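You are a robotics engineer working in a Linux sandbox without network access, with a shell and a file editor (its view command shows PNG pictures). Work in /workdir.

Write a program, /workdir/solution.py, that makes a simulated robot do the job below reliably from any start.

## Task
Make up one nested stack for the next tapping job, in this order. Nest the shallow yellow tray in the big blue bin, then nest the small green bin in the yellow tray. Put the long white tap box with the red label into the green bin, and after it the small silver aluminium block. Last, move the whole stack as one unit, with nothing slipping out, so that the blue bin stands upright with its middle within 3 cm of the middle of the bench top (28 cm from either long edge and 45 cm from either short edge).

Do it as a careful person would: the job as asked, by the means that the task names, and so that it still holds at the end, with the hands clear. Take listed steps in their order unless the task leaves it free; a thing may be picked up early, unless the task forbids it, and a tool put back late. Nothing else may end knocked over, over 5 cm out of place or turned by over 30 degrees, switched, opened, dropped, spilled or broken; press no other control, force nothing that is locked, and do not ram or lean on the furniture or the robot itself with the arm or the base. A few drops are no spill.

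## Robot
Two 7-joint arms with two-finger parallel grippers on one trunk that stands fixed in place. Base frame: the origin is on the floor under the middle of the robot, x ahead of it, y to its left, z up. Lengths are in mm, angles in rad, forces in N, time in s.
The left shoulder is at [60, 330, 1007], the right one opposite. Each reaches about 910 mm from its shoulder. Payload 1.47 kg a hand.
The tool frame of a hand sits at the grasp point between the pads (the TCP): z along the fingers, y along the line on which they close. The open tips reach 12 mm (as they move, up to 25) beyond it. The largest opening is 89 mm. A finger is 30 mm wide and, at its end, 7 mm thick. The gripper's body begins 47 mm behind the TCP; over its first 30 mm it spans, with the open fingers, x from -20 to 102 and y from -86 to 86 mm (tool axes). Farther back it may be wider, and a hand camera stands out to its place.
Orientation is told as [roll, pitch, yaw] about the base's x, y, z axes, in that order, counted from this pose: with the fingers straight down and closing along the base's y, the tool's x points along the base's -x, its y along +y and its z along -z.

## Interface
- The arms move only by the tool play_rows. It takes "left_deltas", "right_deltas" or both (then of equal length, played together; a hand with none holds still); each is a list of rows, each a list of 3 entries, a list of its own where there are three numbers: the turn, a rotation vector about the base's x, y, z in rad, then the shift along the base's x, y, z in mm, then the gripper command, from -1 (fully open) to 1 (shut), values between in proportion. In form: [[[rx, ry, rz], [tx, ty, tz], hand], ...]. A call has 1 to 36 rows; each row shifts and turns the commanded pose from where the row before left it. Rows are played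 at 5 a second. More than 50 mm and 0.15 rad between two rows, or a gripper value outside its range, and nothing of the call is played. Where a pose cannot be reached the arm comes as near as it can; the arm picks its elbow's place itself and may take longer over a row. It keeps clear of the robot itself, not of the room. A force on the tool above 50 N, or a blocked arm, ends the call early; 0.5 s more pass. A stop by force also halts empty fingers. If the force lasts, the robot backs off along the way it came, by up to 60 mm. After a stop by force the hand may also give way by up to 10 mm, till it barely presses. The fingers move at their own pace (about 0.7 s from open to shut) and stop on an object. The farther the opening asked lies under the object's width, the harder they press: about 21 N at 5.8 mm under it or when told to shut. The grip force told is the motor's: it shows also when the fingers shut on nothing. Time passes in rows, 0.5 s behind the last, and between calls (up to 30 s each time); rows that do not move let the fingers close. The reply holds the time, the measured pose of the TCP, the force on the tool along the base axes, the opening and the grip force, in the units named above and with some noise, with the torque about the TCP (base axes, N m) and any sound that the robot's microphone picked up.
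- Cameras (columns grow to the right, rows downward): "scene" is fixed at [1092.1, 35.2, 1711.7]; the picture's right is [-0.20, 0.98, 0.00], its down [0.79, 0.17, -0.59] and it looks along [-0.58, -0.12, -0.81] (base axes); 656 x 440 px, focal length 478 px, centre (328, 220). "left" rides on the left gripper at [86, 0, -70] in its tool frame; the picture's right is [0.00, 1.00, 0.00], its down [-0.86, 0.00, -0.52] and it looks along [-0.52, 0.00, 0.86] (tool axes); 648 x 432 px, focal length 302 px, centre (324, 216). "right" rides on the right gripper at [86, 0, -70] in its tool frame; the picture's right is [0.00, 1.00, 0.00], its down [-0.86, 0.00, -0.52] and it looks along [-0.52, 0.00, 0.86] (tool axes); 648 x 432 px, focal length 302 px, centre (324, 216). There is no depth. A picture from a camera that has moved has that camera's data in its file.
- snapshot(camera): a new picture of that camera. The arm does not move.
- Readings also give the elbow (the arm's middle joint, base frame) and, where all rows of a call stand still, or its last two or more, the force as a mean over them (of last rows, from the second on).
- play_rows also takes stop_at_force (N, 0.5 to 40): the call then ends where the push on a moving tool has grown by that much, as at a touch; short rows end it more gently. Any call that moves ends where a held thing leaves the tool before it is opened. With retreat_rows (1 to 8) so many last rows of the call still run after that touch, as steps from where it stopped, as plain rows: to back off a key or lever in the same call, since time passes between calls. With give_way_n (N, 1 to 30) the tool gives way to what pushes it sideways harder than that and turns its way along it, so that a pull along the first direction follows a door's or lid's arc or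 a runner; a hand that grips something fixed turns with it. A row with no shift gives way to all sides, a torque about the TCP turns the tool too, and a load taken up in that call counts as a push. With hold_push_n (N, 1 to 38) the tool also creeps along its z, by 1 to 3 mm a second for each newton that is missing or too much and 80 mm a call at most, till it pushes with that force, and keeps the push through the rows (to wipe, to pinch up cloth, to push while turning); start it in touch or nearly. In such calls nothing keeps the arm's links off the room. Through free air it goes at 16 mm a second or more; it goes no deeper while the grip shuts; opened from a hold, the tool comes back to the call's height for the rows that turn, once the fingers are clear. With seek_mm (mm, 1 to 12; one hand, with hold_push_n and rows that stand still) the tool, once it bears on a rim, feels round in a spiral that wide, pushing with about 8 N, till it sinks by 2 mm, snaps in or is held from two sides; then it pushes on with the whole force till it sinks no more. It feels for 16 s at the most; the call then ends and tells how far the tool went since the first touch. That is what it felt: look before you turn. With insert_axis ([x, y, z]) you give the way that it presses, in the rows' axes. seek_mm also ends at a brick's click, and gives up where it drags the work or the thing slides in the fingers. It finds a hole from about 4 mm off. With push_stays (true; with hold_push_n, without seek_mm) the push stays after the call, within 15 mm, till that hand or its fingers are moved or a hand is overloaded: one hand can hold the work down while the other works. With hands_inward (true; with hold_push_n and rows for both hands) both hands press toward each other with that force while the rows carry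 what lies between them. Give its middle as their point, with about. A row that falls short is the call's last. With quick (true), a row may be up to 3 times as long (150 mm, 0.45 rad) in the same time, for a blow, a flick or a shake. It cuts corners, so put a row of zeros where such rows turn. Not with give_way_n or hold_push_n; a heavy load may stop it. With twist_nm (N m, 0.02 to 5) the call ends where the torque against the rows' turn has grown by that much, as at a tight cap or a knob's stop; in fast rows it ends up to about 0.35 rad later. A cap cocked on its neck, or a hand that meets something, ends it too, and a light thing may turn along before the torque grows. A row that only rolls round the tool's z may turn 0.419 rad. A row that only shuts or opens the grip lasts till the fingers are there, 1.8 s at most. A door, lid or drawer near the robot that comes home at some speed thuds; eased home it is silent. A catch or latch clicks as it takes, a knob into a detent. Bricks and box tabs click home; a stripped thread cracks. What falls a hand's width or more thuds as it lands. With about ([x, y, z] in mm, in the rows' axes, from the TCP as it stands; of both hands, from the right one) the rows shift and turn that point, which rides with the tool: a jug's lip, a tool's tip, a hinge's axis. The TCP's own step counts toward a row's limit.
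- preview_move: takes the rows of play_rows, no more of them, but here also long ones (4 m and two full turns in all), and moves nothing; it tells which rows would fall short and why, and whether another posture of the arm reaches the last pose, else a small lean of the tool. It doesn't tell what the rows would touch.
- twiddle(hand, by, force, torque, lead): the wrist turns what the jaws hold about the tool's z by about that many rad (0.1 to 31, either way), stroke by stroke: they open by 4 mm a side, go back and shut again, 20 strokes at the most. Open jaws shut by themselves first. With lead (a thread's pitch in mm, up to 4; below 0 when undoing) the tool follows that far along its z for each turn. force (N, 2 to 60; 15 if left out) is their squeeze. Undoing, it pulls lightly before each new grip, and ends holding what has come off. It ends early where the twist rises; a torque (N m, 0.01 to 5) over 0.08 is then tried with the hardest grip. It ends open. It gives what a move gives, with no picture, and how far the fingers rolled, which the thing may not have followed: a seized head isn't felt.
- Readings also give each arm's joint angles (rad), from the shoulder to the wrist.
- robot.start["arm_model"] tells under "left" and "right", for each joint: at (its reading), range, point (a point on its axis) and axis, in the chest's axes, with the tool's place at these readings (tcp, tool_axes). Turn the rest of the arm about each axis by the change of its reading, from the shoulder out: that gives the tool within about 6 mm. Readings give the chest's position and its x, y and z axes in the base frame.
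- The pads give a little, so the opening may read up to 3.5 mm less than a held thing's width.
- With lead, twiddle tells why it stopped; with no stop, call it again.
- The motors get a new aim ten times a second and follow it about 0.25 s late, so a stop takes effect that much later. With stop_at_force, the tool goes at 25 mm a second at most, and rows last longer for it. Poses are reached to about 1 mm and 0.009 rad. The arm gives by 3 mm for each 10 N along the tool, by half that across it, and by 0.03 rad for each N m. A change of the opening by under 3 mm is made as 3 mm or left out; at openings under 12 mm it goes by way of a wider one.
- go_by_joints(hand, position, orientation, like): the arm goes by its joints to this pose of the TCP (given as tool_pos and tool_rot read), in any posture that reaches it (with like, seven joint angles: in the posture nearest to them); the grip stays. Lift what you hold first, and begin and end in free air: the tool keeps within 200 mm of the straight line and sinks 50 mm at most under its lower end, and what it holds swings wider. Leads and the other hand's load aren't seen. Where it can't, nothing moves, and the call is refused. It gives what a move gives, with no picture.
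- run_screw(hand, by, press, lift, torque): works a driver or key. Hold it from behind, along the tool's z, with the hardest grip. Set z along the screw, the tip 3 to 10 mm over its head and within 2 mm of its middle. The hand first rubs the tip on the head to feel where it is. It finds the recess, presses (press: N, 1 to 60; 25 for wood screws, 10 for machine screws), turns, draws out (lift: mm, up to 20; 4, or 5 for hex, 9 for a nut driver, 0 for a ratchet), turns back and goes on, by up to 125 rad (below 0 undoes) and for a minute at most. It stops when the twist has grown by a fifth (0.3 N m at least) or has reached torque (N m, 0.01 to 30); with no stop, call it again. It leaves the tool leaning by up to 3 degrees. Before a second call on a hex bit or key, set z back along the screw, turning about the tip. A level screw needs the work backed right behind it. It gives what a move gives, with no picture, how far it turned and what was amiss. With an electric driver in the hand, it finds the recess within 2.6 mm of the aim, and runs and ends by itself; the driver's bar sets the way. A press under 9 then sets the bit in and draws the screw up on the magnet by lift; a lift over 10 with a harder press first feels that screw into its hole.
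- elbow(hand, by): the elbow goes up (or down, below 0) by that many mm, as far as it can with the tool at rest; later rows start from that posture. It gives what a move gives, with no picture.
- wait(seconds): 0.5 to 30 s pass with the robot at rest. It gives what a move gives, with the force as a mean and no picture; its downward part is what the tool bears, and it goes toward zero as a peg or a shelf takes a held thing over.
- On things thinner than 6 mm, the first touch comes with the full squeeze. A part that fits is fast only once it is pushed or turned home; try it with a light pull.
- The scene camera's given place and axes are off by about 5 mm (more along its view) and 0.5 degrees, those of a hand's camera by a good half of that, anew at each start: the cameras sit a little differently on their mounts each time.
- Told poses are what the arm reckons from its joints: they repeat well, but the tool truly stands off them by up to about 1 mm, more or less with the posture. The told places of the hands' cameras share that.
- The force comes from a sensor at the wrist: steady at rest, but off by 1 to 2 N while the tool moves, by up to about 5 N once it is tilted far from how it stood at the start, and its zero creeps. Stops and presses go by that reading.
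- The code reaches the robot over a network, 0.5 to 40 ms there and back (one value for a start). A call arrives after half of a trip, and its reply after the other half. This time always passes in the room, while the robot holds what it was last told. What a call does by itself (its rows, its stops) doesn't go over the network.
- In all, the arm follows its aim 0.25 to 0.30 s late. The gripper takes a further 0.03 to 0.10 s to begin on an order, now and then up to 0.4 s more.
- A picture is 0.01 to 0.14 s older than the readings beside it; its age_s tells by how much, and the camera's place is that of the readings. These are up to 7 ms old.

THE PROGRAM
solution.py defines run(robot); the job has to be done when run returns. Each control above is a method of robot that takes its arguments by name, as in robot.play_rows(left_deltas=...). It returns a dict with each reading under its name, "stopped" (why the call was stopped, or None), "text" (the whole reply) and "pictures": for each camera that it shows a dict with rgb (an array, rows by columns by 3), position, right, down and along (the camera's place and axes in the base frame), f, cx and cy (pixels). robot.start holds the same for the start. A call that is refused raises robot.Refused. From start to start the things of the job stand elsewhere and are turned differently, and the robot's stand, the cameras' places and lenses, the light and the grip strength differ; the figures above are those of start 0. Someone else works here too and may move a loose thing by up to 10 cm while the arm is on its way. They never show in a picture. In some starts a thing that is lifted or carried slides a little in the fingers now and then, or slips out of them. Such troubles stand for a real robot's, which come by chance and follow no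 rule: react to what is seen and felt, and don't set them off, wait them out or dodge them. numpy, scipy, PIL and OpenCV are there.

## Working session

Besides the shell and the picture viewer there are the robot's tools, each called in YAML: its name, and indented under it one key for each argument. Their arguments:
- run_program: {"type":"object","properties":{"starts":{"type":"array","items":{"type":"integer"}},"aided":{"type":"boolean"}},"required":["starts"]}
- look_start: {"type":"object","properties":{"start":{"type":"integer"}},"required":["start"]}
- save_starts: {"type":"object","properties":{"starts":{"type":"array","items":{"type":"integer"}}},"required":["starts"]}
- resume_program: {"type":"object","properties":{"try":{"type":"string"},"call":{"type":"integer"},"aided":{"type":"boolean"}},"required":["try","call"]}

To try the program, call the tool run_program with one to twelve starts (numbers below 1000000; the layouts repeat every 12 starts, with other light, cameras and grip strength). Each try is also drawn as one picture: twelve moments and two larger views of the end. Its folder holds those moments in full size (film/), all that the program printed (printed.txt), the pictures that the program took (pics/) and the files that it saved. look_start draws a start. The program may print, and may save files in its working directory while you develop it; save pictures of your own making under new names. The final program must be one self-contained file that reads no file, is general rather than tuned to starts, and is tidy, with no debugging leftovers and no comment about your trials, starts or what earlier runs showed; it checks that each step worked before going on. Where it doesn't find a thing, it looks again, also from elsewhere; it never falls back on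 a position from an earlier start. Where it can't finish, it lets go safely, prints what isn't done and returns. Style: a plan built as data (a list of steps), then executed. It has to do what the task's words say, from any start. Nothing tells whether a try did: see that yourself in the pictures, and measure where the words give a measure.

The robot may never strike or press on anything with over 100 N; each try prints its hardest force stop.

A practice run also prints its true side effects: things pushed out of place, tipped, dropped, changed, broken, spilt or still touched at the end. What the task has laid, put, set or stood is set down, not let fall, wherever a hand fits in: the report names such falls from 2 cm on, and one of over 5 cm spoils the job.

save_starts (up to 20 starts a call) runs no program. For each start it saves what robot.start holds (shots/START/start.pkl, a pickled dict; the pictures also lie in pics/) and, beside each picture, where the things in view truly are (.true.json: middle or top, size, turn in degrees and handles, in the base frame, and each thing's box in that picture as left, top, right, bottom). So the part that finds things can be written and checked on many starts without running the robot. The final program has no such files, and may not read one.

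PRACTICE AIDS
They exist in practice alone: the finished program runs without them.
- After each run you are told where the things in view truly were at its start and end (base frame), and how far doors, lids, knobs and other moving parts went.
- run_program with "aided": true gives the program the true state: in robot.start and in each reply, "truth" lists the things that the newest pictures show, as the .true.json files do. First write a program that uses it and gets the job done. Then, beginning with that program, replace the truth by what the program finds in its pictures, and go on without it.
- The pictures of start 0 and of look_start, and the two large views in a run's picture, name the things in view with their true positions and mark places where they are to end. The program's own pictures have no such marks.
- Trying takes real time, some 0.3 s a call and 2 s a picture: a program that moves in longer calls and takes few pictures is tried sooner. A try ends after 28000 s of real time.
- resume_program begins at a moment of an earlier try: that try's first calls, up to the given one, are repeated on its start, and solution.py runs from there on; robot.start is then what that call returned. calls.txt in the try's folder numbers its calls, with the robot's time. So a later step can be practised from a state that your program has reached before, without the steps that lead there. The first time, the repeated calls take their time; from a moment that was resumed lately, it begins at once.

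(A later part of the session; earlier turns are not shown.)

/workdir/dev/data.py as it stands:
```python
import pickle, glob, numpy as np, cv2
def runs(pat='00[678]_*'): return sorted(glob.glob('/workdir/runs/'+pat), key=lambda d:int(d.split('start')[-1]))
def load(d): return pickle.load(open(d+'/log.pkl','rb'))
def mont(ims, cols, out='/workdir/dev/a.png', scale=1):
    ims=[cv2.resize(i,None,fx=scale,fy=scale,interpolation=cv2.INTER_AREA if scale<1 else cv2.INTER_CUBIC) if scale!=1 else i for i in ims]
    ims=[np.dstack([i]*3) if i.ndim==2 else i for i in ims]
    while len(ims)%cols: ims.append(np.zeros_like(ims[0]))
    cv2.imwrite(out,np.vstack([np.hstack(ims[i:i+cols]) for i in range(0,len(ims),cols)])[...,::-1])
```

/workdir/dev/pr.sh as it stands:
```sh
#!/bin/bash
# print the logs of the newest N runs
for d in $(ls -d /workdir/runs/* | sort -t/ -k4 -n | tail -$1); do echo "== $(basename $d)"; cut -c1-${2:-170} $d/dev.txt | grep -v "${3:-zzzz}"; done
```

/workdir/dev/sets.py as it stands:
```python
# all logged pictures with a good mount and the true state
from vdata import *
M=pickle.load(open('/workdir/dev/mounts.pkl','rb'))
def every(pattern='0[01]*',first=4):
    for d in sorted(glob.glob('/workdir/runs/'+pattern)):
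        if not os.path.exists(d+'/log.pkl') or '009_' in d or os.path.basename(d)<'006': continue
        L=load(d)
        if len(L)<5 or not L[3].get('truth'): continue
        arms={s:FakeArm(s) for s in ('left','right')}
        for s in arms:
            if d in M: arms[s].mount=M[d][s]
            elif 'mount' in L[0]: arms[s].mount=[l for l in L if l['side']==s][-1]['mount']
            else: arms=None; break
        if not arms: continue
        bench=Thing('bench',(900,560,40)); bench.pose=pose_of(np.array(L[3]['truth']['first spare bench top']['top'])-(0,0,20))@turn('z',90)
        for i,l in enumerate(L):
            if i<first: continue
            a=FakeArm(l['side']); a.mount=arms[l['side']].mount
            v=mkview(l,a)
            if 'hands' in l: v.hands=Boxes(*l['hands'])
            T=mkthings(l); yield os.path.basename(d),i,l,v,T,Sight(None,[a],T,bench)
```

run_program:
  starts: [40,41,42,43,44,45,46,47]

```text
start 40: the program ran to its end; ended at 227 s after 155 calls; force stops 0; side effects: none; picture: runs/014_start40/film.png
truly, at the start (base frame, mm): nut tray middle [720.0, -230.0, 796.0], turned -113.0 degrees; parts bin middle [408.0, 202.0, 816.0], turned 90.0 degrees; pass bin middle [469.0, -191.0, 806.0], turned -85.0 degrees; yellow nut tray top [720.0, -230.0, 780.0], turned -113.0 degrees; tap box middle [470.0, -21.0, 787.0], turned -7.0 degrees; aluminium test block middle [674.0, 9.0, 788.0], turned 49.0 degrees; first spare bench top top [590.0, -160.0, 776.0], turned 90.0 degrees; tape measure middle [380.0, -540.0, 809.0], turned 0.0 degrees
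truly, at the end (base frame, mm): nut tray middle [592.0, -152.0, 799.0], turned -90.0 degrees; parts bin middle [590.0, -162.0, 816.0], turned 90.0 degrees; pass bin middle [594.0, -152.0, 812.0], turned -90.0 degrees; yellow nut tray top [592.0, -152.0, 783.0], turned -90.0 degrees; tap box middle [632.0, -151.0, 796.0], turned 90.0 degrees; aluminium test block middle [578.0, -153.0, 797.0], turned 91.0 degrees; first spare bench top top [590.0, -160.0, 776.0], turned 90.0 degrees; tape measure middle [380.0, -540.0, 809.0], turned 0.0 degrees
truly, parts that move: first spare bench left drawer slides from 0 (shut) to 380 (open) mm: 0 at the start, 0 to 0 on the way, 0 at the end; first spare bench right drawer slides from 0 (shut) to 380 (open) mm: 0 at the start, 0 to 0 on the way, 0 at the end

start 41: the program ran to its end; ended at 256 s after 182 calls; force stops 0; side effects: none; picture: runs/014_start41/film.png
truly, at the start (base frame, mm): nut tray middle [650.0, -160.0, 796.0], turned 90.0 degrees; parts bin middle [610.0, 246.0, 816.0], turned 90.0 degrees; pass bin middle [407.0, -125.0, 806.0], turned -27.0 degrees; yellow nut tray top [650.0, -160.0, 780.0], turned 90.0 degrees; tap box middle [448.0, 274.0, 787.0], turned 37.0 degrees; aluminium test block middle [785.0, 37.0, 788.0], turned -169.0 degrees; first spare bench top top [540.0, -110.0, 776.0], turned 90.0 degrees
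truly, at the end (base frame, mm): nut tray middle [540.0, -115.0, 799.0], turned 90.0 degrees; parts bin middle [540.0, -105.0, 816.0], turned 90.0 degrees; pass bin middle [540.0, -116.0, 812.0], turned 90.0 degrees; yellow nut tray top [540.0, -115.0, 783.0], turned 90.0 degrees; tap box middle [577.0, -117.0, 796.0], turned 90.0 degrees; aluminium test block middle [526.0, -116.0, 797.0], turned -90.0 degrees; first spare bench top top [540.0, -110.0, 776.0], turned 90.0 degrees; tape measure middle [330.0, -490.0, 809.0], turned 0.0 degrees
truly, parts that move: first spare bench right drawer slides from 0 (shut) to 380 (open) mm: 0 at the start, 0 to 0 on the way, 0 at the end

start 42: the program ran to its end; ended at 227 s after 169 calls; force stops 0; side effects: none; picture: runs/014_start42/film.png
truly, at the start (base frame, mm): nut tray middle [661.0, -194.0, 796.0], turned 44.0 degrees; parts bin middle [538.0, 192.0, 816.0], turned 90.0 degrees; pass bin middle [337.0, -111.0, 806.0], turned -75.0 degrees; yellow nut tray top [661.0, -194.0, 780.0], turned 44.0 degrees; tap box middle [334.0, 188.0, 787.0], turned 144.0 degrees; aluminium test block middle [727.0, 108.0, 788.0], turned -133.0 degrees; first spare bench top top [540.0, -110.0, 776.0], turned 90.0 degrees
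truly, at the end (base frame, mm): nut tray middle [543.0, -99.0, 799.0], turned 90.0 degrees; parts bin middle [542.0, -109.0, 816.0], turned 90.0 degrees; pass bin middle [544.0, -97.0, 812.0], turned -90.0 degrees; yellow nut tray top [543.0, -99.0, 783.0], turned 90.0 degrees; tap box middle [508.0, -98.0, 796.0], turned 89.0 degrees; aluminium test block middle [560.0, -98.0, 797.0], turned -90.0 degrees; first spare bench top top [540.0, -110.0, 776.0], turned 90.0 degrees; tape measure middle [330.0, -490.0, 809.0], turned 0.0 degrees
truly, parts that move: first spare bench left drawer slides from 0 (shut) to 380 (open) mm: 0 at the start, 0 to 0 on the way, 0 at the end; first spare bench right drawer slides from 0 (shut) to 380 (open) mm: 0 at the start, 0 to 0 on the way, 0 at the end; first spare bench right door latch turns from 0 (shut) to 90 (open) degrees: 0 at the start, 0 to 0 on the way, 0 at the end

start 43: the program ran to its end; ended at 275 s after 183 calls; force stops 0; side effects: none; picture: runs/014_start43/film.png
truly, at the start (base frame, mm): nut tray middle [713.0, -227.0, 796.0], turned 81.0 degrees; parts bin middle [473.0, 190.0, 816.0], turned 90.0 degrees; pass bin middle [363.0, -225.0, 806.0], turned -134.0 degrees; yellow nut tray top [713.0, -227.0, 780.0], turned 81.0 degrees; tap box middle [331.0, 129.0, 787.0], turned 67.0 degrees; aluminium test block middle [791.0, 216.0, 788.0], turned 8.0 degrees; first spare bench top top [540.0, -160.0, 776.0], turned 90.0 degrees; tape measure middle [330.0, -540.0, 809.0], turned 0.0 degrees
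truly, at the end (base frame, mm): nut tray middle [544.0, -146.0, 799.0], turned 90.0 degrees; parts bin middle [542.0, -156.0, 816.0], turned 90.0 degrees; pass bin middle [545.0, -147.0, 812.0], turned -91.0 degrees; yellow nut tray top [544.0, -146.0, 783.0], turned 90.0 degrees; tap box middle [582.0, -147.0, 796.0], turned 89.0 degrees; aluminium test block middle [530.0, -146.0, 797.0], turned -91.0 degrees; first spare bench top top [540.0, -160.0, 776.0], turned 90.0 degrees; tape measure middle [330.0, -540.0, 809.0], turned 0.0 degrees
truly, parts that move: first spare bench left drawer slides from 0 (shut) to 380 (open) mm: 0 at the start, 0 to 0 on the way, 0 at the end; first spare bench right drawer slides from 0 (shut) to 380 (open) mm: 0 at the start, 0 to 0 on the way, 0 at the end; first spare bench left door latch turns from 0 (shut) to 90 (open) degrees: 0 at the start, 0 to 0 on the way, 0 at the end

start 44: the program ran to its end; ended at 231 s after 158 calls; force stops 0; side effects: none; picture: runs/014_start44/film.png
truly, at the start (base frame, mm): nut tray middle [650.0, -262.0, 796.0], turned -74.0 degrees; parts bin middle [522.0, 121.0, 816.0], turned 90.0 degrees; pass bin middle [370.0, -202.0, 806.0], turned -106.0 degrees; yellow nut tray top [650.0, -262.0, 780.0], turned -74.0 degrees; tap box middle [300.0, 114.0, 787.0], turned -157.0 degrees; aluminium test block middle [746.0, 212.0, 788.0], turned 137.0 degrees; first spare bench top top [540.0, -160.0, 776.0], turned 90.0 degrees
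truly, at the end (base frame, mm): nut tray middle [539.0, -146.0, 799.0], turned -90.0 degrees; parts bin middle [541.0, -157.0, 816.0], turned 90.0 degrees; pass bin middle [539.0, -146.0, 812.0], turned -90.0 degrees; yellow nut tray top [539.0, -146.0, 783.0], turned -90.0 degrees; tap box middle [576.0, -146.0, 796.0], turned -90.0 degrees; aluminium test block middle [523.0, -146.0, 797.0], turned 90.0 degrees; first spare bench top top [540.0, -160.0, 776.0], turned 90.0 degrees; tape measure middle [330.0, -540.0, 809.0], turned 0.0 degrees
truly, parts that move: first spare bench left drawer slides from 0 (shut) to 380 (open) mm: 0 at the start, 0 to 0 on the way, 0 at the end; first spare bench right drawer slides from 0 (shut) to 380 (open) mm: 0 at the start, 0 to 0 on the way, 0 at the end

start 45: the program ran to its end; ended at 228 s after 168 calls; force stops 0; side effects: none; picture: runs/014_start45/film.png
truly, at the start (base frame, mm): nut tray middle [600.0, -160.0, 796.0], turned 90.0 degrees; parts bin middle [565.0, 214.0, 816.0], turned 90.0 degrees; pass bin middle [387.0, -150.0, 806.0], turned -50.0 degrees; yellow nut tray top [600.0, -160.0, 780.0], turned 90.0 degrees; tap box middle [305.0, 134.0, 787.0], turned -47.0 degrees; aluminium test block middle [708.0, -49.0, 788.0], turned -86.0 degrees; first spare bench top top [490.0, -110.0, 776.0], turned 90.0 degrees
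truly, at the end (base frame, mm): nut tray middle [490.0, -96.0, 799.0], turned 90.0 degrees; parts bin middle [490.0, -108.0, 816.0], turned 90.0 degrees; pass bin middle [491.0, -98.0, 812.0], turned -89.0 degrees; yellow nut tray top [490.0, -96.0, 783.0], turned 90.0 degrees; tap box middle [454.0, -99.0, 796.0], turned -89.0 degrees; aluminium test block middle [509.0, -97.0, 797.0], turned -89.0 degrees; first spare bench top top [490.0, -110.0, 776.0], turned 90.0 degrees; tape measure middle [280.0, -490.0, 809.0], turned 0.0 degrees
truly, parts that move: first spare bench right drawer slides from 0 (shut) to 380 (open) mm: 0 at the start, 0 to 0 on the way, 0 at the end; first spare bench left drawer slides from 0 (shut) to 380 (open) mm: 0 at the start, 0 to 0 on the way, 0 at the end

start 46: the program ran to its end; ended at 232 s after 158 calls; force stops 0; side effects: none; picture: runs/014_start46/film.png
truly, at the start (base frame, mm): nut tray middle [766.0, -237.0, 796.0], turned -52.0 degrees; parts bin middle [582.0, 122.0, 816.0], turned 90.0 degrees; pass bin middle [478.0, -199.0, 806.0], turned 78.0 degrees; yellow nut tray top [766.0, -237.0, 780.0], turned -52.0 degrees; tap box middle [367.0, 239.0, 787.0], turned -34.0 degrees; aluminium test block middle [803.0, 244.0, 788.0], turned 54.0 degrees; first spare bench top top [590.0, -160.0, 776.0], turned 90.0 degrees; tape measure middle [380.0, -540.0, 809.0], turned 0.0 degrees
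truly, at the end (base frame, mm): nut tray middle [589.0, -147.0, 799.0], turned 90.0 degrees; parts bin middle [590.0, -158.0, 816.0], turned 90.0 degrees; pass bin middle [589.0, -146.0, 812.0], turned 90.0 degrees; yellow nut tray top [589.0, -147.0, 783.0], turned 90.0 degrees; tap box middle [552.0, -147.0, 796.0], turned -90.0 degrees; aluminium test block middle [605.0, -147.0, 797.0], turned 90.0 degrees; first spare bench top top [590.0, -160.0, 776.0], turned 90.0 degrees; tape measure middle [380.0, -540.0, 809.0], turned 0.0 degrees
truly, parts that move: first spare bench left drawer slides from 0 (shut) to 380 (open) mm: 0 at the start, 0 to 0 on the way, 0 at the end; first spare bench right drawer slides from 0 (shut) to 380 (open) mm: 0 at the start, 0 to 0 on the way, 0 at the end

start 47: the program ran to its end; ended at 233 s after 160 calls; force stops 0; side effects: none; picture: runs/014_start47/film.png
truly, at the start (base frame, mm): nut tray middle [747.0, -160.0, 796.0], turned -50.0 degrees; parts bin middle [418.0, 294.0, 816.0], turned 90.0 degrees; pass bin middle [439.0, -100.0, 806.0], turned -153.0 degrees; yellow nut tray top [747.0, -160.0, 780.0], turned -50.0 degrees; tap box middle [327.0, 96.0, 787.0], turned -88.0 degrees; aluminium test block middle [651.0, 8.0, 788.0], turned -93.0 degrees; first spare bench top top [590.0, -60.0, 776.0], turned 90.0 degrees; tape measure middle [380.0, -440.0, 809.0], turned 0.0 degrees
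truly, at the end (base frame, mm): nut tray middle [584.0, -49.0, 799.0], turned 91.0 degrees; parts bin middle [592.0, -60.0, 816.0], turned 90.0 degrees; pass bin middle [586.0, -49.0, 812.0], turned -89.0 degrees; yellow nut tray top [584.0, -49.0, 783.0], turned 91.0 degrees; tap box middle [550.0, -52.0, 796.0], turned -89.0 degrees; aluminium test block middle [603.0, -48.0, 797.0], turned -89.0 degrees; first spare bench top top [590.0, -60.0, 776.0], turned 90.0 degrees; tape measure middle [380.0, -440.0, 809.0], turned 0.0 degrees
truly, parts that move: first spare bench right drawer slides from 0 (shut) to 380 (open) mm: 0 at the start, 0 to 0 on the way, 0 at the end
```

```bash
cd /workdir; dev/pr.sh 8 170; cp -r src /tmp/src_014
```

```text
== 014_start40
carry yellow tray right cost 1.6 lean 0 to blue bin [10.  0.] t 21.0 pic 4
carry green bin left cost 1.2 lean 0 to yellow tray [0. 0.] t 60.5 pic 9
carry tap box left cost 0.0 lean 0 to green bin [ 0. -6.] t 97.0 pic 14
carry aluminium block left cost 1.0 lean 10 to green bin [ 0. 16.] t 143.1 pic 21
  above [ 590. -161.  815.] () pic 32
The stack is made up and stands in the middle of the bench.
cpu 14 pics 33
== 014_start41
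carry yellow tray left cost 2.6 lean 10 to blue bin [-10.   0.] t 20.7 pic 4
carry green bin left cost 1.2 lean 0 to yellow tray [0. 0.] t 59.0 pic 9
carry tap box left cost 0.0 lean 0 to green bin [0. 6.] t 90.7 pic 14
carry aluminium block left cost 3.0 lean 30 to None [434.  -8.] t 138.0 pic 21
carry aluminium block left cost 0.0 lean 0 to green bin [ -0. -16.] t 172.9 pic 26
  above [ 540. -104.  818.] () pic 37
The stack is made up and stands in the middle of the bench.
cpu 17 pics 38
== 014_start42
carry yellow tray right cost 1.6 lean 0 to blue bin [10. -0.] t 20.9 pic 4
carry green bin right cost 1.2 lean 0 to yellow tray [0. 0.] t 59.9 pic 9
carry tap box left cost 0.0 lean 0 to green bin [0. 6.] t 88.8 pic 14
   moved tap box [335. 187. 787.] -> [370. 256. 787.] 12 tilt 0 pic 15
While trying to put the tap box into the green bin: the tap box is not where it was
  above [370. 256. 787.] () pic 16
carry tap box left cost 0.0 lean 0 to green bin [0. 6.] t 103.8 pic 17
carry aluminium block left cost 1.0 lean 10 to green bin [ -0. -16.] t 148.2 pic 24
  above [ 542. -109.  817.] () pic 35
The stack is made up and stands in the middle of the bench.
cpu 15 pics 36
== 014_start43
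carry yellow tray right cost 1.6 lean 0 to blue bin [10.  0.] t 21.7 pic 4
carry green bin left cost 1.2 lean 0 to yellow tray [0. 0.] t 62.5 pic 9
carry tap box left cost 4.0 lean 16 to green bin [ 0. -4.] t 99.6 pic 14
   hold tap box [0.3 0.5 4.8] 1 pic 16
carry aluminium block left cost 2.0 lean 20 to None [ 434. -108.] t 144.9 pic 21
carry aluminium block right cost 0.0 lean 0 to green bin [ 0. 16.] t 177.3 pic 26
  above [ 542. -157.  819.] () pic 37
The stack is made up and stands in the middle of the bench.
cpu 19 pics 38
== 014_start44
carry yellow tray right cost 1.6 lean 0 to blue bin [10. -0.] t 20.9 pic 4
carry green bin right cost 1.2 lean 0 to yellow tray [0. 0.] t 61.7 pic 9
carry tap box left cost 0.0 lean 0 to green bin [ 0. -6.] t 90.7 pic 14
carry aluminium block left cost 1.0 lean 10 to green bin [ 0. 16.] t 147.4 pic 21
  above [ 542. -157.  816.] () pic 32
The stack is made up and stands in the middle of the bench.
cpu 14 pics 33
== 014_start45
carry yellow tray right cost 1.6 lean 0 to blue bin [10.  0.] t 19.9 pic 4
   moved yellow tray [ 601. -161.  798.] -> [ 622. -208.  798.] 1 tilt 0 pic 5
While trying to nest the yellow tray in the blue bin: the yellow tray is not where it was
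  above [ 622. -208.  798.] () pic 6
carry yellow tray right cost 1.6 lean 0 to blue bin [10.  0.] t 38.9 pic 7
carry green bin left cost 1.2 lean 0 to yellow tray [0. 0.] t 67.4 pic 12
carry tap box left cost 0.0 lean 0 to green bin [-0.  6.] t 102.3 pic 17
carry aluminium block left cost 2.0 lean 20 to green bin [  0. -16.] t 146.8 pic 24
  above [ 489. -108.  818.] () pic 35
The stack is made up and stands in the middle of the bench.
cpu 15 pics 36
== 014_start46
carry yellow tray right cost 1.6 lean 0 to blue bin [10.  0.] t 20.9 pic 4
   hold unseen yellow tray pic 7
carry green bin right cost 1.2 lean 0 to yellow tray [0. 0.] t 64.2 pic 9
carry tap box left cost 0.0 lean 0 to green bin [0. 6.] t 99.8 pic 14
carry aluminium block left cost 2.0 lean 20 to green bin [ -0. -16.] t 152.8 pic 21
  above [ 589. -160.  818.] () pic 32
The stack is made up and stands in the middle of the bench.
cpu 14 pics 33
== 014_start47
carry yellow tray right cost 1.6 lean 0 to blue bin [10.  0.] t 21.4 pic 4
   hold yellow tray [-5.8 -0.1  0.3] 0 pic 7
   moved yellow tray [418. 305. 799.] -> [411. 307. 800.] 1 tilt 0 pic 8
carry green bin left cost 1.2 lean 0 to yellow tray [0. 0.] t 63.5 pic 9
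carry tap box left cost 0.0 lean 0 to green bin [0. 6.] t 102.2 pic 14
carry aluminium block left cost 0.0 lean 0 to green bin [  0. -16.] t 148.3 pic 21
  above [590. -61. 816.] () pic 32
The stack is made up and stands in the middle of the bench.
cpu 14 pics 33
```

```bash
cd /workdir; for d in runs/013_*; do echo == $d; cut -c1-150 $d/dev.txt | grep -v '^carry' | head -70; done; cat dev/t20.py; cat dev/vdata.py
```

```text
== runs/013_start0
   ERR  tap box [-0.9  2.2  1.7] -3.9 tilt 0 pic 3
   ERR  aluminium block [-2.5 -0.5  2.2] 5.5 tilt 0 pic 3
DROP yellow tray 1.0 width 0.0 [443.0, 253.0, 799.0] tilt 0
While trying to nest the yellow tray in the blue bin: it left the tool
  above [444. 258. 896.] () pic 7
   moved yellow tray [444. 258. 896.] -> [440. 254. 800.] 0 tilt 0 pic 7
DROP green bin 0.2 width 0.0 [408.0, -73.0, 806.0] tilt 0
While trying to nest the green bin in the yellow tray: it left the tool
  above [408. -66. 906.] () pic 11
   moved green bin [408. -66. 906.] -> [406. -72. 807.] 2 tilt 0 pic 11
DROP tap box 0.7 width 0.0 [367.0, 134.0, 829.0] tilt 90
While trying to put the tap box into the green bin: it left the tool
  above [393. 153. 886.] () pic 20
   MISS tap box {'needed': 0.76} pic 20
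  above [393. 153. 886.] ((-70, 100),) pic 21
   MISS tap box {'anyhow': True} pic 21
  above [393. 153. 886.] ((-70, -100),) pic 22
   MISS tap box {'anyhow': True} pic 22
  above [393. 153. 886.] ((60, 0),) pic 23
   ERR  tap box [1.8 0.9 1.6] -3.5 tilt 90 pic 23
   moved tap box [393. 153. 886.] -> [369. 135. 831.] 56 tilt 0 pic 23
   ERR held tap box [-0.1 -0.8  0.9] 7.6 tilt 90 pic 26
   ERR held tap box [0.6 0.7 1.8] -31.6 tilt 91 pic 27
   ERR  tap box [ 0.8 -0.2  0.7] 36.9 tilt 90 pic 28
   ERR  tap box [ 0.7 -0.   0.9] 36.7 tilt 90 pic 29
While trying to make room beside the tap box: the fingers met something beside the tap box
  above [451. 255. 836.] () pic 30
   MISS tap box {'needed': 0.76} pic 30
  above [450. 256. 836.] ((-70, 100),) pic 31
   ERR  tap box [0.4 0.  0.9] 37.7 tilt 90 pic 31
   ERR  tap box [ 0.8 -0.1  1. ] 37.3 tilt 90 pic 32
While trying to make room beside the tap box: the fingers met something beside the tap box
  above [451. 255. 836.] () pic 33
   ERR  tap box [0.5 0.1 0.8] 39.2 tilt 90 pic 33
   ERR  tap box [0.6 0.1 0.9] 39.4 tilt 90 pic 33
   ERR  tap box [0.7 0.  1.1] 39.5 tilt 90 pic 34
While trying to make room beside the tap box: the fingers met something beside the tap box
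  above [451. 255. 836.] () pic 35
   ERR  tap box [0.6 0.  0.8] 40.5 tilt 90 pic 35
   ERR  tap box [0.6 0.  0.9] 40.6 tilt 90 pic 35
   ERR  tap box [ 1.  -0.3  0.9] 40.5 tilt 90 pic 36
While trying to make room beside the tap box: the fingers met something beside the tap box
  above [451. 255. 836.] () pic 37
   MISS tap box {'needed': 0.76} pic 37
  above [449. 255. 836.] ((-70, 100),) pic 38
   ERR  tap box [ 0.4 -0.3  0.8] 41.2 tilt 90 pic 38
   ERR  tap box [ 0.9 -0.2  0.9] 41.2 tilt 90 pic 39
While trying to make room beside the tap box: the fingers met something beside the tap box
  above [451. 255. 836.] () pic 40
   ERR  tap box [0.5 0.  0.8] 41.4 tilt 90 pic 40
   ERR  tap box [ 0.5 -0.   0.9] 41.6 tilt 90 pic 40
While trying to make room beside the tap box: the fingers met something beside the tap box
  above [452. 254. 836.] () pic 42
   MISS tap box {'needed': 0.76} pic 42
  above [451. 255. 836.] ((-70, 100),) pic 43
   ERR  tap box [ 0.9 -0.   0.8] 42.5 tilt 90 pic 43
   ERR  tap box [ 1.3 -0.2  1. ] 42.3 tilt 90 pic 44
While trying to make room beside the tap box: the fingers met something beside the tap box
  above [451. 255. 836.] () pic 45
   MISS tap box {'needed': 0.76} pic 45
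  above [450. 255. 836.] ((-70, 100),) pic 46
   ERR  tap box [ 0.8 -0.1  1.4] 43.1 tilt 90 pic 46
Not done: make room beside the tap box; put the block into the green bin; move the stack to the middle of the bench; look the stack over
cpu 50 pics 47
== runs/013_start1
DROP yellow tray 0.4 width 0.0 [626.0, -96.0, 796.0] tilt 0
While trying to nest the yellow tray in the blue bin: it left the tool
  above [589. -82. 895.] () pic 7
   moved yellow tray [589. -82. 895.] -> [626. -96. 797.] 8 tilt 0 pic 7
DROP green bin 0.2 width 0.0 [459.0, -105.0, 806.0] tilt 0
While trying to nest the green bin in the yellow tray: it left the tool
  above [475. -70. 905.] () pic 16
   moved green bin [475. -70. 905.] -> [ 460. -104.  807.] 25 tilt 0 pic 16
DROP tap box 0.85 width 0.0 [478.0, 133.0, 796.0] tilt 0
While trying to put the tap box into the green bin: it left the tool
  above [477. 136. 886.] () pic 25
   moved tap box [477. 136. 885.] -> [477. 133. 796.] 2 tilt 0 pic 25
DROP aluminium block 0.7 width 0.0 [491.0, 150.0, 810.0] tilt 90
While trying to put the block into the green bin: it left the tool
  above [564. 162. 886.] () pic 31
   MISS aluminium block {'needed': 0.76} pic 31
  above [564. 162. 886.] ((-70, 100),) pic 32
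   MISS aluminium block {'anyhow': True} pic 32
  above [564. 162. 886.] ((-70, -100),) pic 33
   MISS aluminium block {'anyhow': True} pic 33
  above [564. 162. 886.] ((60, 0),) pic 34
   MISS aluminium block {'anyhow': True} pic 34
   MISS aluminium block {} pic 38
   ERR  aluminium block [-249.3 -158.1   -8.4] -9.3 tilt 90 pic 38
   MISS aluminium block {} pic 39
While trying to put the block into the green bin: the aluminium block is not where it was
  above [242.  -8. 802.] () pic 40
   MISS aluminium block {'needed': 0.76} pic 40
  above [242.  -8. 802.] ((-70, 100),) pic 41
   MISS aluminium block {'anyhow': True} pic 41
  above [242.  -8. 802.] ((-70, -100),) pic 42
   MISS aluminium block {'anyhow': True} pic 42
  above [242.  -8. 802.] ((60, 0),) pic 43
   MISS aluminium block {'anyhow': True} pic 43
   MISS aluminium block {} pic 47
   ERR  aluminium block [-250.6 -162.9  -12.8] -17.6 tilt 90 pic 47
   MISS aluminium block {} pic 48
While trying to put the block into the green bin: the aluminium block is not where it was
  above [240. -13. 797.] () pic 49
   MISS aluminium block {'needed': 0.76} pic 49
  above [240. -13. 797.] ((-70, 100),) pic 50
   MISS aluminium block {'anyhow': True} pic 50
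  above [240. -13. 797.] ((-70, -100),) pic 51
   MISS aluminium block {'anyhow': True} pic 51
  above [240. -13. 797.] ((60, 0),) pic 52
   MISS aluminium block {'anyhow': True} pic 52
   MISS aluminium block {} pic 56
   MISS aluminium block {'anyhow': True} pic 56
   MISS aluminium block {} pic 62
   MISS aluminium block {'anyhow': True} pic 62
While trying to find the bench and the things: not found: aluminium block
   MISS aluminium block {} pic 66
   ERR  aluminium block [-250.1 -170.   -12.6] -21.9 tilt 90 pic 66
   MISS aluminium block {} pic 67
While trying to put the block into the green bin: the aluminium block is not where it was
  above [241. -20. 797.] () pic 68
   MISS aluminium block {'needed': 0.76} pic 68
  above [241. -20. 797.] ((-70, 100),) pic 69
   MISS aluminium block {'anyhow': True} pic 69
  above [241. -20. 797.] ((-70, -100),) pic 70
   MISS aluminium block {'anyhow': True} pic 70
  above [241. -20. 797.] ((60, 0),) pic 71
   MISS aluminium block {'anyhow': True} pic 71
   MISS aluminium block {} pic 75
   ERR  aluminium block [-252.1 -138.9   -8.7] -6.7 tilt 90 pic 75
   MISS aluminium block {} pic 76
While trying to put the block into the green bin: the aluminium block is not where it was
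  above [239.  11. 801.] () pic 77
   MISS aluminium block {'needed': 0.76} pic 77
  above [239.  11. 801.] ((-70, 100),) pic 78
== runs/013_start2
DROP yellow tray 1.0 width 0.0 [452.0, 193.0, 799.0] tilt 0
While trying to nest the yellow tray in the blue bin: it left the tool
  above [446. 199. 896.] () pic 7
   moved yellow tray [446. 199. 896.] -> [451. 193. 800.] 4 tilt 0 pic 7
DROP green bin 0.55 width 3.2 [365.0, -2.0, 887.0] tilt 18
While trying to nest the green bin in the yellow tray: it left the tool
   ERR held green bin [ 5.4 -6.7 17. ] -0.0 tilt 18 pic 11
   hold green bin [16.3 -0.5  1.4] 1 pic 11
   ERR held green bin [ 6.  -5.8 16.9] -0.0 tilt 19 pic 12
   ERR held green bin [ 5.7 -5.8 16.6] -0.1 tilt 18 pic 13
   ERR held green bin [ 5.5 -6.3 15.9] -0.1 tilt 18 pic 14
While getting clear: the green bin cannot be set down as it is held
   ERR held green bin [ 7.1 -6.6 16.4] -0.1 tilt 18 pic 15
   ERR held green bin [ 6.3 -7.6 16.6] -0.1 tilt 17 pic 16
   ERR held green bin [ 6.9 -7.3 15.9] 0.0 tilt 17 pic 17
   ERR held green bin [ 6.1 -6.5 16.5] 0.0 tilt 16 pic 18
While getting clear: the green bin cannot be set down as it is held
  above [ 449. -156.  834.] () pic 19
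   moved green bin [ 449. -156.  834.] -> [ 440. -148.  806.] 0 tilt 0 pic 19
   moved tap box [283. -19. 788.] -> [ 310. -104.  788.] 2 tilt 0 pic 26
While trying to put the tap box into the green bin: the tap box is not where it was
  above [ 310. -104.  788.] () pic 27
DROP tap box 0.2 width 0.0 [329.0, -74.0, 787.0] tilt 0
While trying to put the tap box into the green bin: it left the tool
  above [339. -45. 887.] () pic 31
   moved tap box [339. -45. 887.] -> [329. -74. 789.] 0 tilt 0 pic 31
DROP aluminium block 0.4 width 0.0 None tilt None
While trying to put the block into the green bin: it left the tool
  above [569.  95. 887.] () pic 42
   moved aluminium block [569.  95. 887.] -> [705.  38. 789.] 83 tilt 0 pic 42
While trying to put the block into the green bin: the right hand fell short
  above [ 488. -107.  789.] () pic 47
  above [ 490. -157.  818.] () pic 59
The stack is made up and stands in the middle of the bench.
cpu 20 pics 60
== runs/013_start4
DROP yellow tray 0.4 width 0.0 [605.0, -69.0, 812.0] tilt 8
While trying to nest the yellow tray in the blue bin: it left the tool
  above [602. -60. 893.] () pic 7
   MISS yellow tray {'needed': 0.76} pic 7
  above [602. -60. 893.] ((-70, 100),) pic 8
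   moved yellow tray [602. -60. 893.] -> [605. -70. 815.] 11 tilt 7 pic 8
DROP green bin 0.2 width 0.0 [453.0, -121.0, 806.0] tilt 0
While trying to nest the green bin in the yellow tray: it left the tool
  above [ 455. -119.  904.] () pic 17
   moved green bin [ 455. -119.  904.] -> [ 453. -121.  806.] 1 tilt 0 pic 17
   moved green bin [ 453. -121.  806.] -> [ 401. -143.  806.] 2 tilt 0 pic 19
While trying to nest the green bin in the yellow tray: the green bin is not where it was
  above [ 401. -143.  806.] () pic 20
DROP tap box 0.85 width 0.0 [403.0, 176.0, 800.0] tilt 90
While trying to put the tap box into the green bin: it left the tool
  above [411. 164. 886.] () pic 29
   MISS tap box {'needed': 0.76} pic 29
  above [411. 164. 886.] ((-70, 100),) pic 30
   MISS tap box {'anyhow': True} pic 30
  above [411. 164. 886.] ((-70, -100),) pic 31
   MISS tap box {'anyhow': True} pic 31
  above [411. 164. 886.] ((60, 0),) pic 32
   MISS tap box {'anyhow': True} pic 32
   MISS tap box {} pic 36
   MISS tap box {'anyhow': True} pic 36
   MISS tap box {} pic 42
   MISS tap box {'anyhow': True} pic 42
While trying to find the bench and the things: not found: tap box
   MISS tap box {} pic 46
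   MISS tap box {'anyhow': True} pic 46
   MISS tap box {} pic 52
   MISS tap box {'anyhow': True} pic 52
While trying to find the bench and the things: not found: tap box
   MISS tap box {} pic 56
   MISS tap box {'anyhow': True} pic 56
   MISS tap box {} pic 62
   MISS tap box {'anyhow': True} pic 62
While trying to find the bench and the things: not found: tap box
   MISS tap box {} pic 66
   MISS tap box {'anyhow': True} pic 66
   MISS tap box {} pic 72
   MISS tap box {'anyhow': True} pic 72
While trying to find the bench and the things: not found: tap box
   MISS tap box {} pic 76
   MISS tap box {'anyhow': True} pic 76
   MISS tap box {} pic 82
   MISS tap box {'anyhow': True} pic 82
While trying to find the bench and the things: not found: tap box
   MISS tap box {} pic 86
   MISS tap box {'anyhow': True} pic 86
   MISS tap box {} pic 92
   MISS tap box {'anyhow': True} pic 92
While trying to find the bench and the things: not found: tap box
Not done: find the bench and the things; put the tap box into the green bin; make room beside the tap box; put the block into the green bin; move the 
cpu 78 pics 93
from sets import *
R={}
for d,i,l,v,T,S in every(sys.argv[1],0):
    for n in TRUE:
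        t=T[n]
        if TRUE[n] not in l['now']: continue
        S.screen([v],t); f=refine(Outline.of(t),[v],t.pose,RESTING)
        if f.seen>20: R.setdefault(n,[]).append((round(float(S.weighed(t,[v],f).agreeing/max(f.agreeing,1e-3)),2),d,i,f.support))
for n,r in R.items(): print(n,len(r),np.percentile([x[0] for x in r],[0,1,5,10]).round(2),'sup',np.percentile([x[3] for x in r],[1,5,25,50]).round(2),[x[:3] for x in sorted(r)[:4]])
import sys,os; sys.path.insert(0,'/workdir/dev')
os.system('cd /workdir && cat src/a_geometry.py src/b_arm.py src/c_vision.py src/c_sight.py > dev/vis_%d.tmp 2>/dev/null; mv dev/vis_%d.tmp dev/vis.py'%(os.getpid(),os.getpid()))
from data import *
from vis import *
TRUE={'blue bin':'parts bin','yellow tray':'nut tray','green bin':'pass bin','tap box':'tap box','aluminium block':'aluminium test block'}
MOUNT=pose_of((86,0,-70),Rotation.from_matrix(np.array([[0,-.855,-.5188],[1,0,0],[0,-.5188,.855]])).as_matrix())
class FakeArm:
    def __init__(s,side): s.side=side; s.mount=MOUNT.copy(); s.held=None
def mkview(l,arm):
    arm.pose=l['tool']; arm.width=l['width']; return View(l['pic'],arm,hand_boxes(round(l['width'])).placed(l['tool']))
def tpose(t): return pose_of(t['centre'])@turn('z',t['yaw'])
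def mkthings(l):
    T={n:Thing(n,**d) for n,d in THINGS.items()}
    for n,t in T.items():
        if TRUE[n] in l['truth']: t.pose=tpose(l['truth'][TRUE[n]])
    for n,t in T.items():
        for o in T.values():
            if o is not t and o.wall and t.pose is not None and o.pose is not None and n!=l['held'] and o.half[0]>t.half[0] and t.lies_in(o): t.holder=o
    return T
def err(P,Q):
    a=(heading(P)-heading(Q)+90)%180-90
    return np.r_[P[:3,3]-Q[:3,3],a]
def draw(view,outline,pose,im=None,col=(255,0,255),k=1):
    if im is None: im=cv2.resize(view.rgb.astype('u1'),None,fx=k,fy=k,interpolation=cv2.INTER_CUBIC)
    px,n,sc,vis=(p[0] for p in view.trace(outline,pose[None]))
    for p,q in zip(px[vis],n[vis]):
        p=(p+0.5)*k-0.5; cv2.circle(im,tuple(np.round(p*16).astype(int).tolist()),20,col,-1,shift=4)
    return im
np.set_printoptions(suppress=True,linewidth=200)
```

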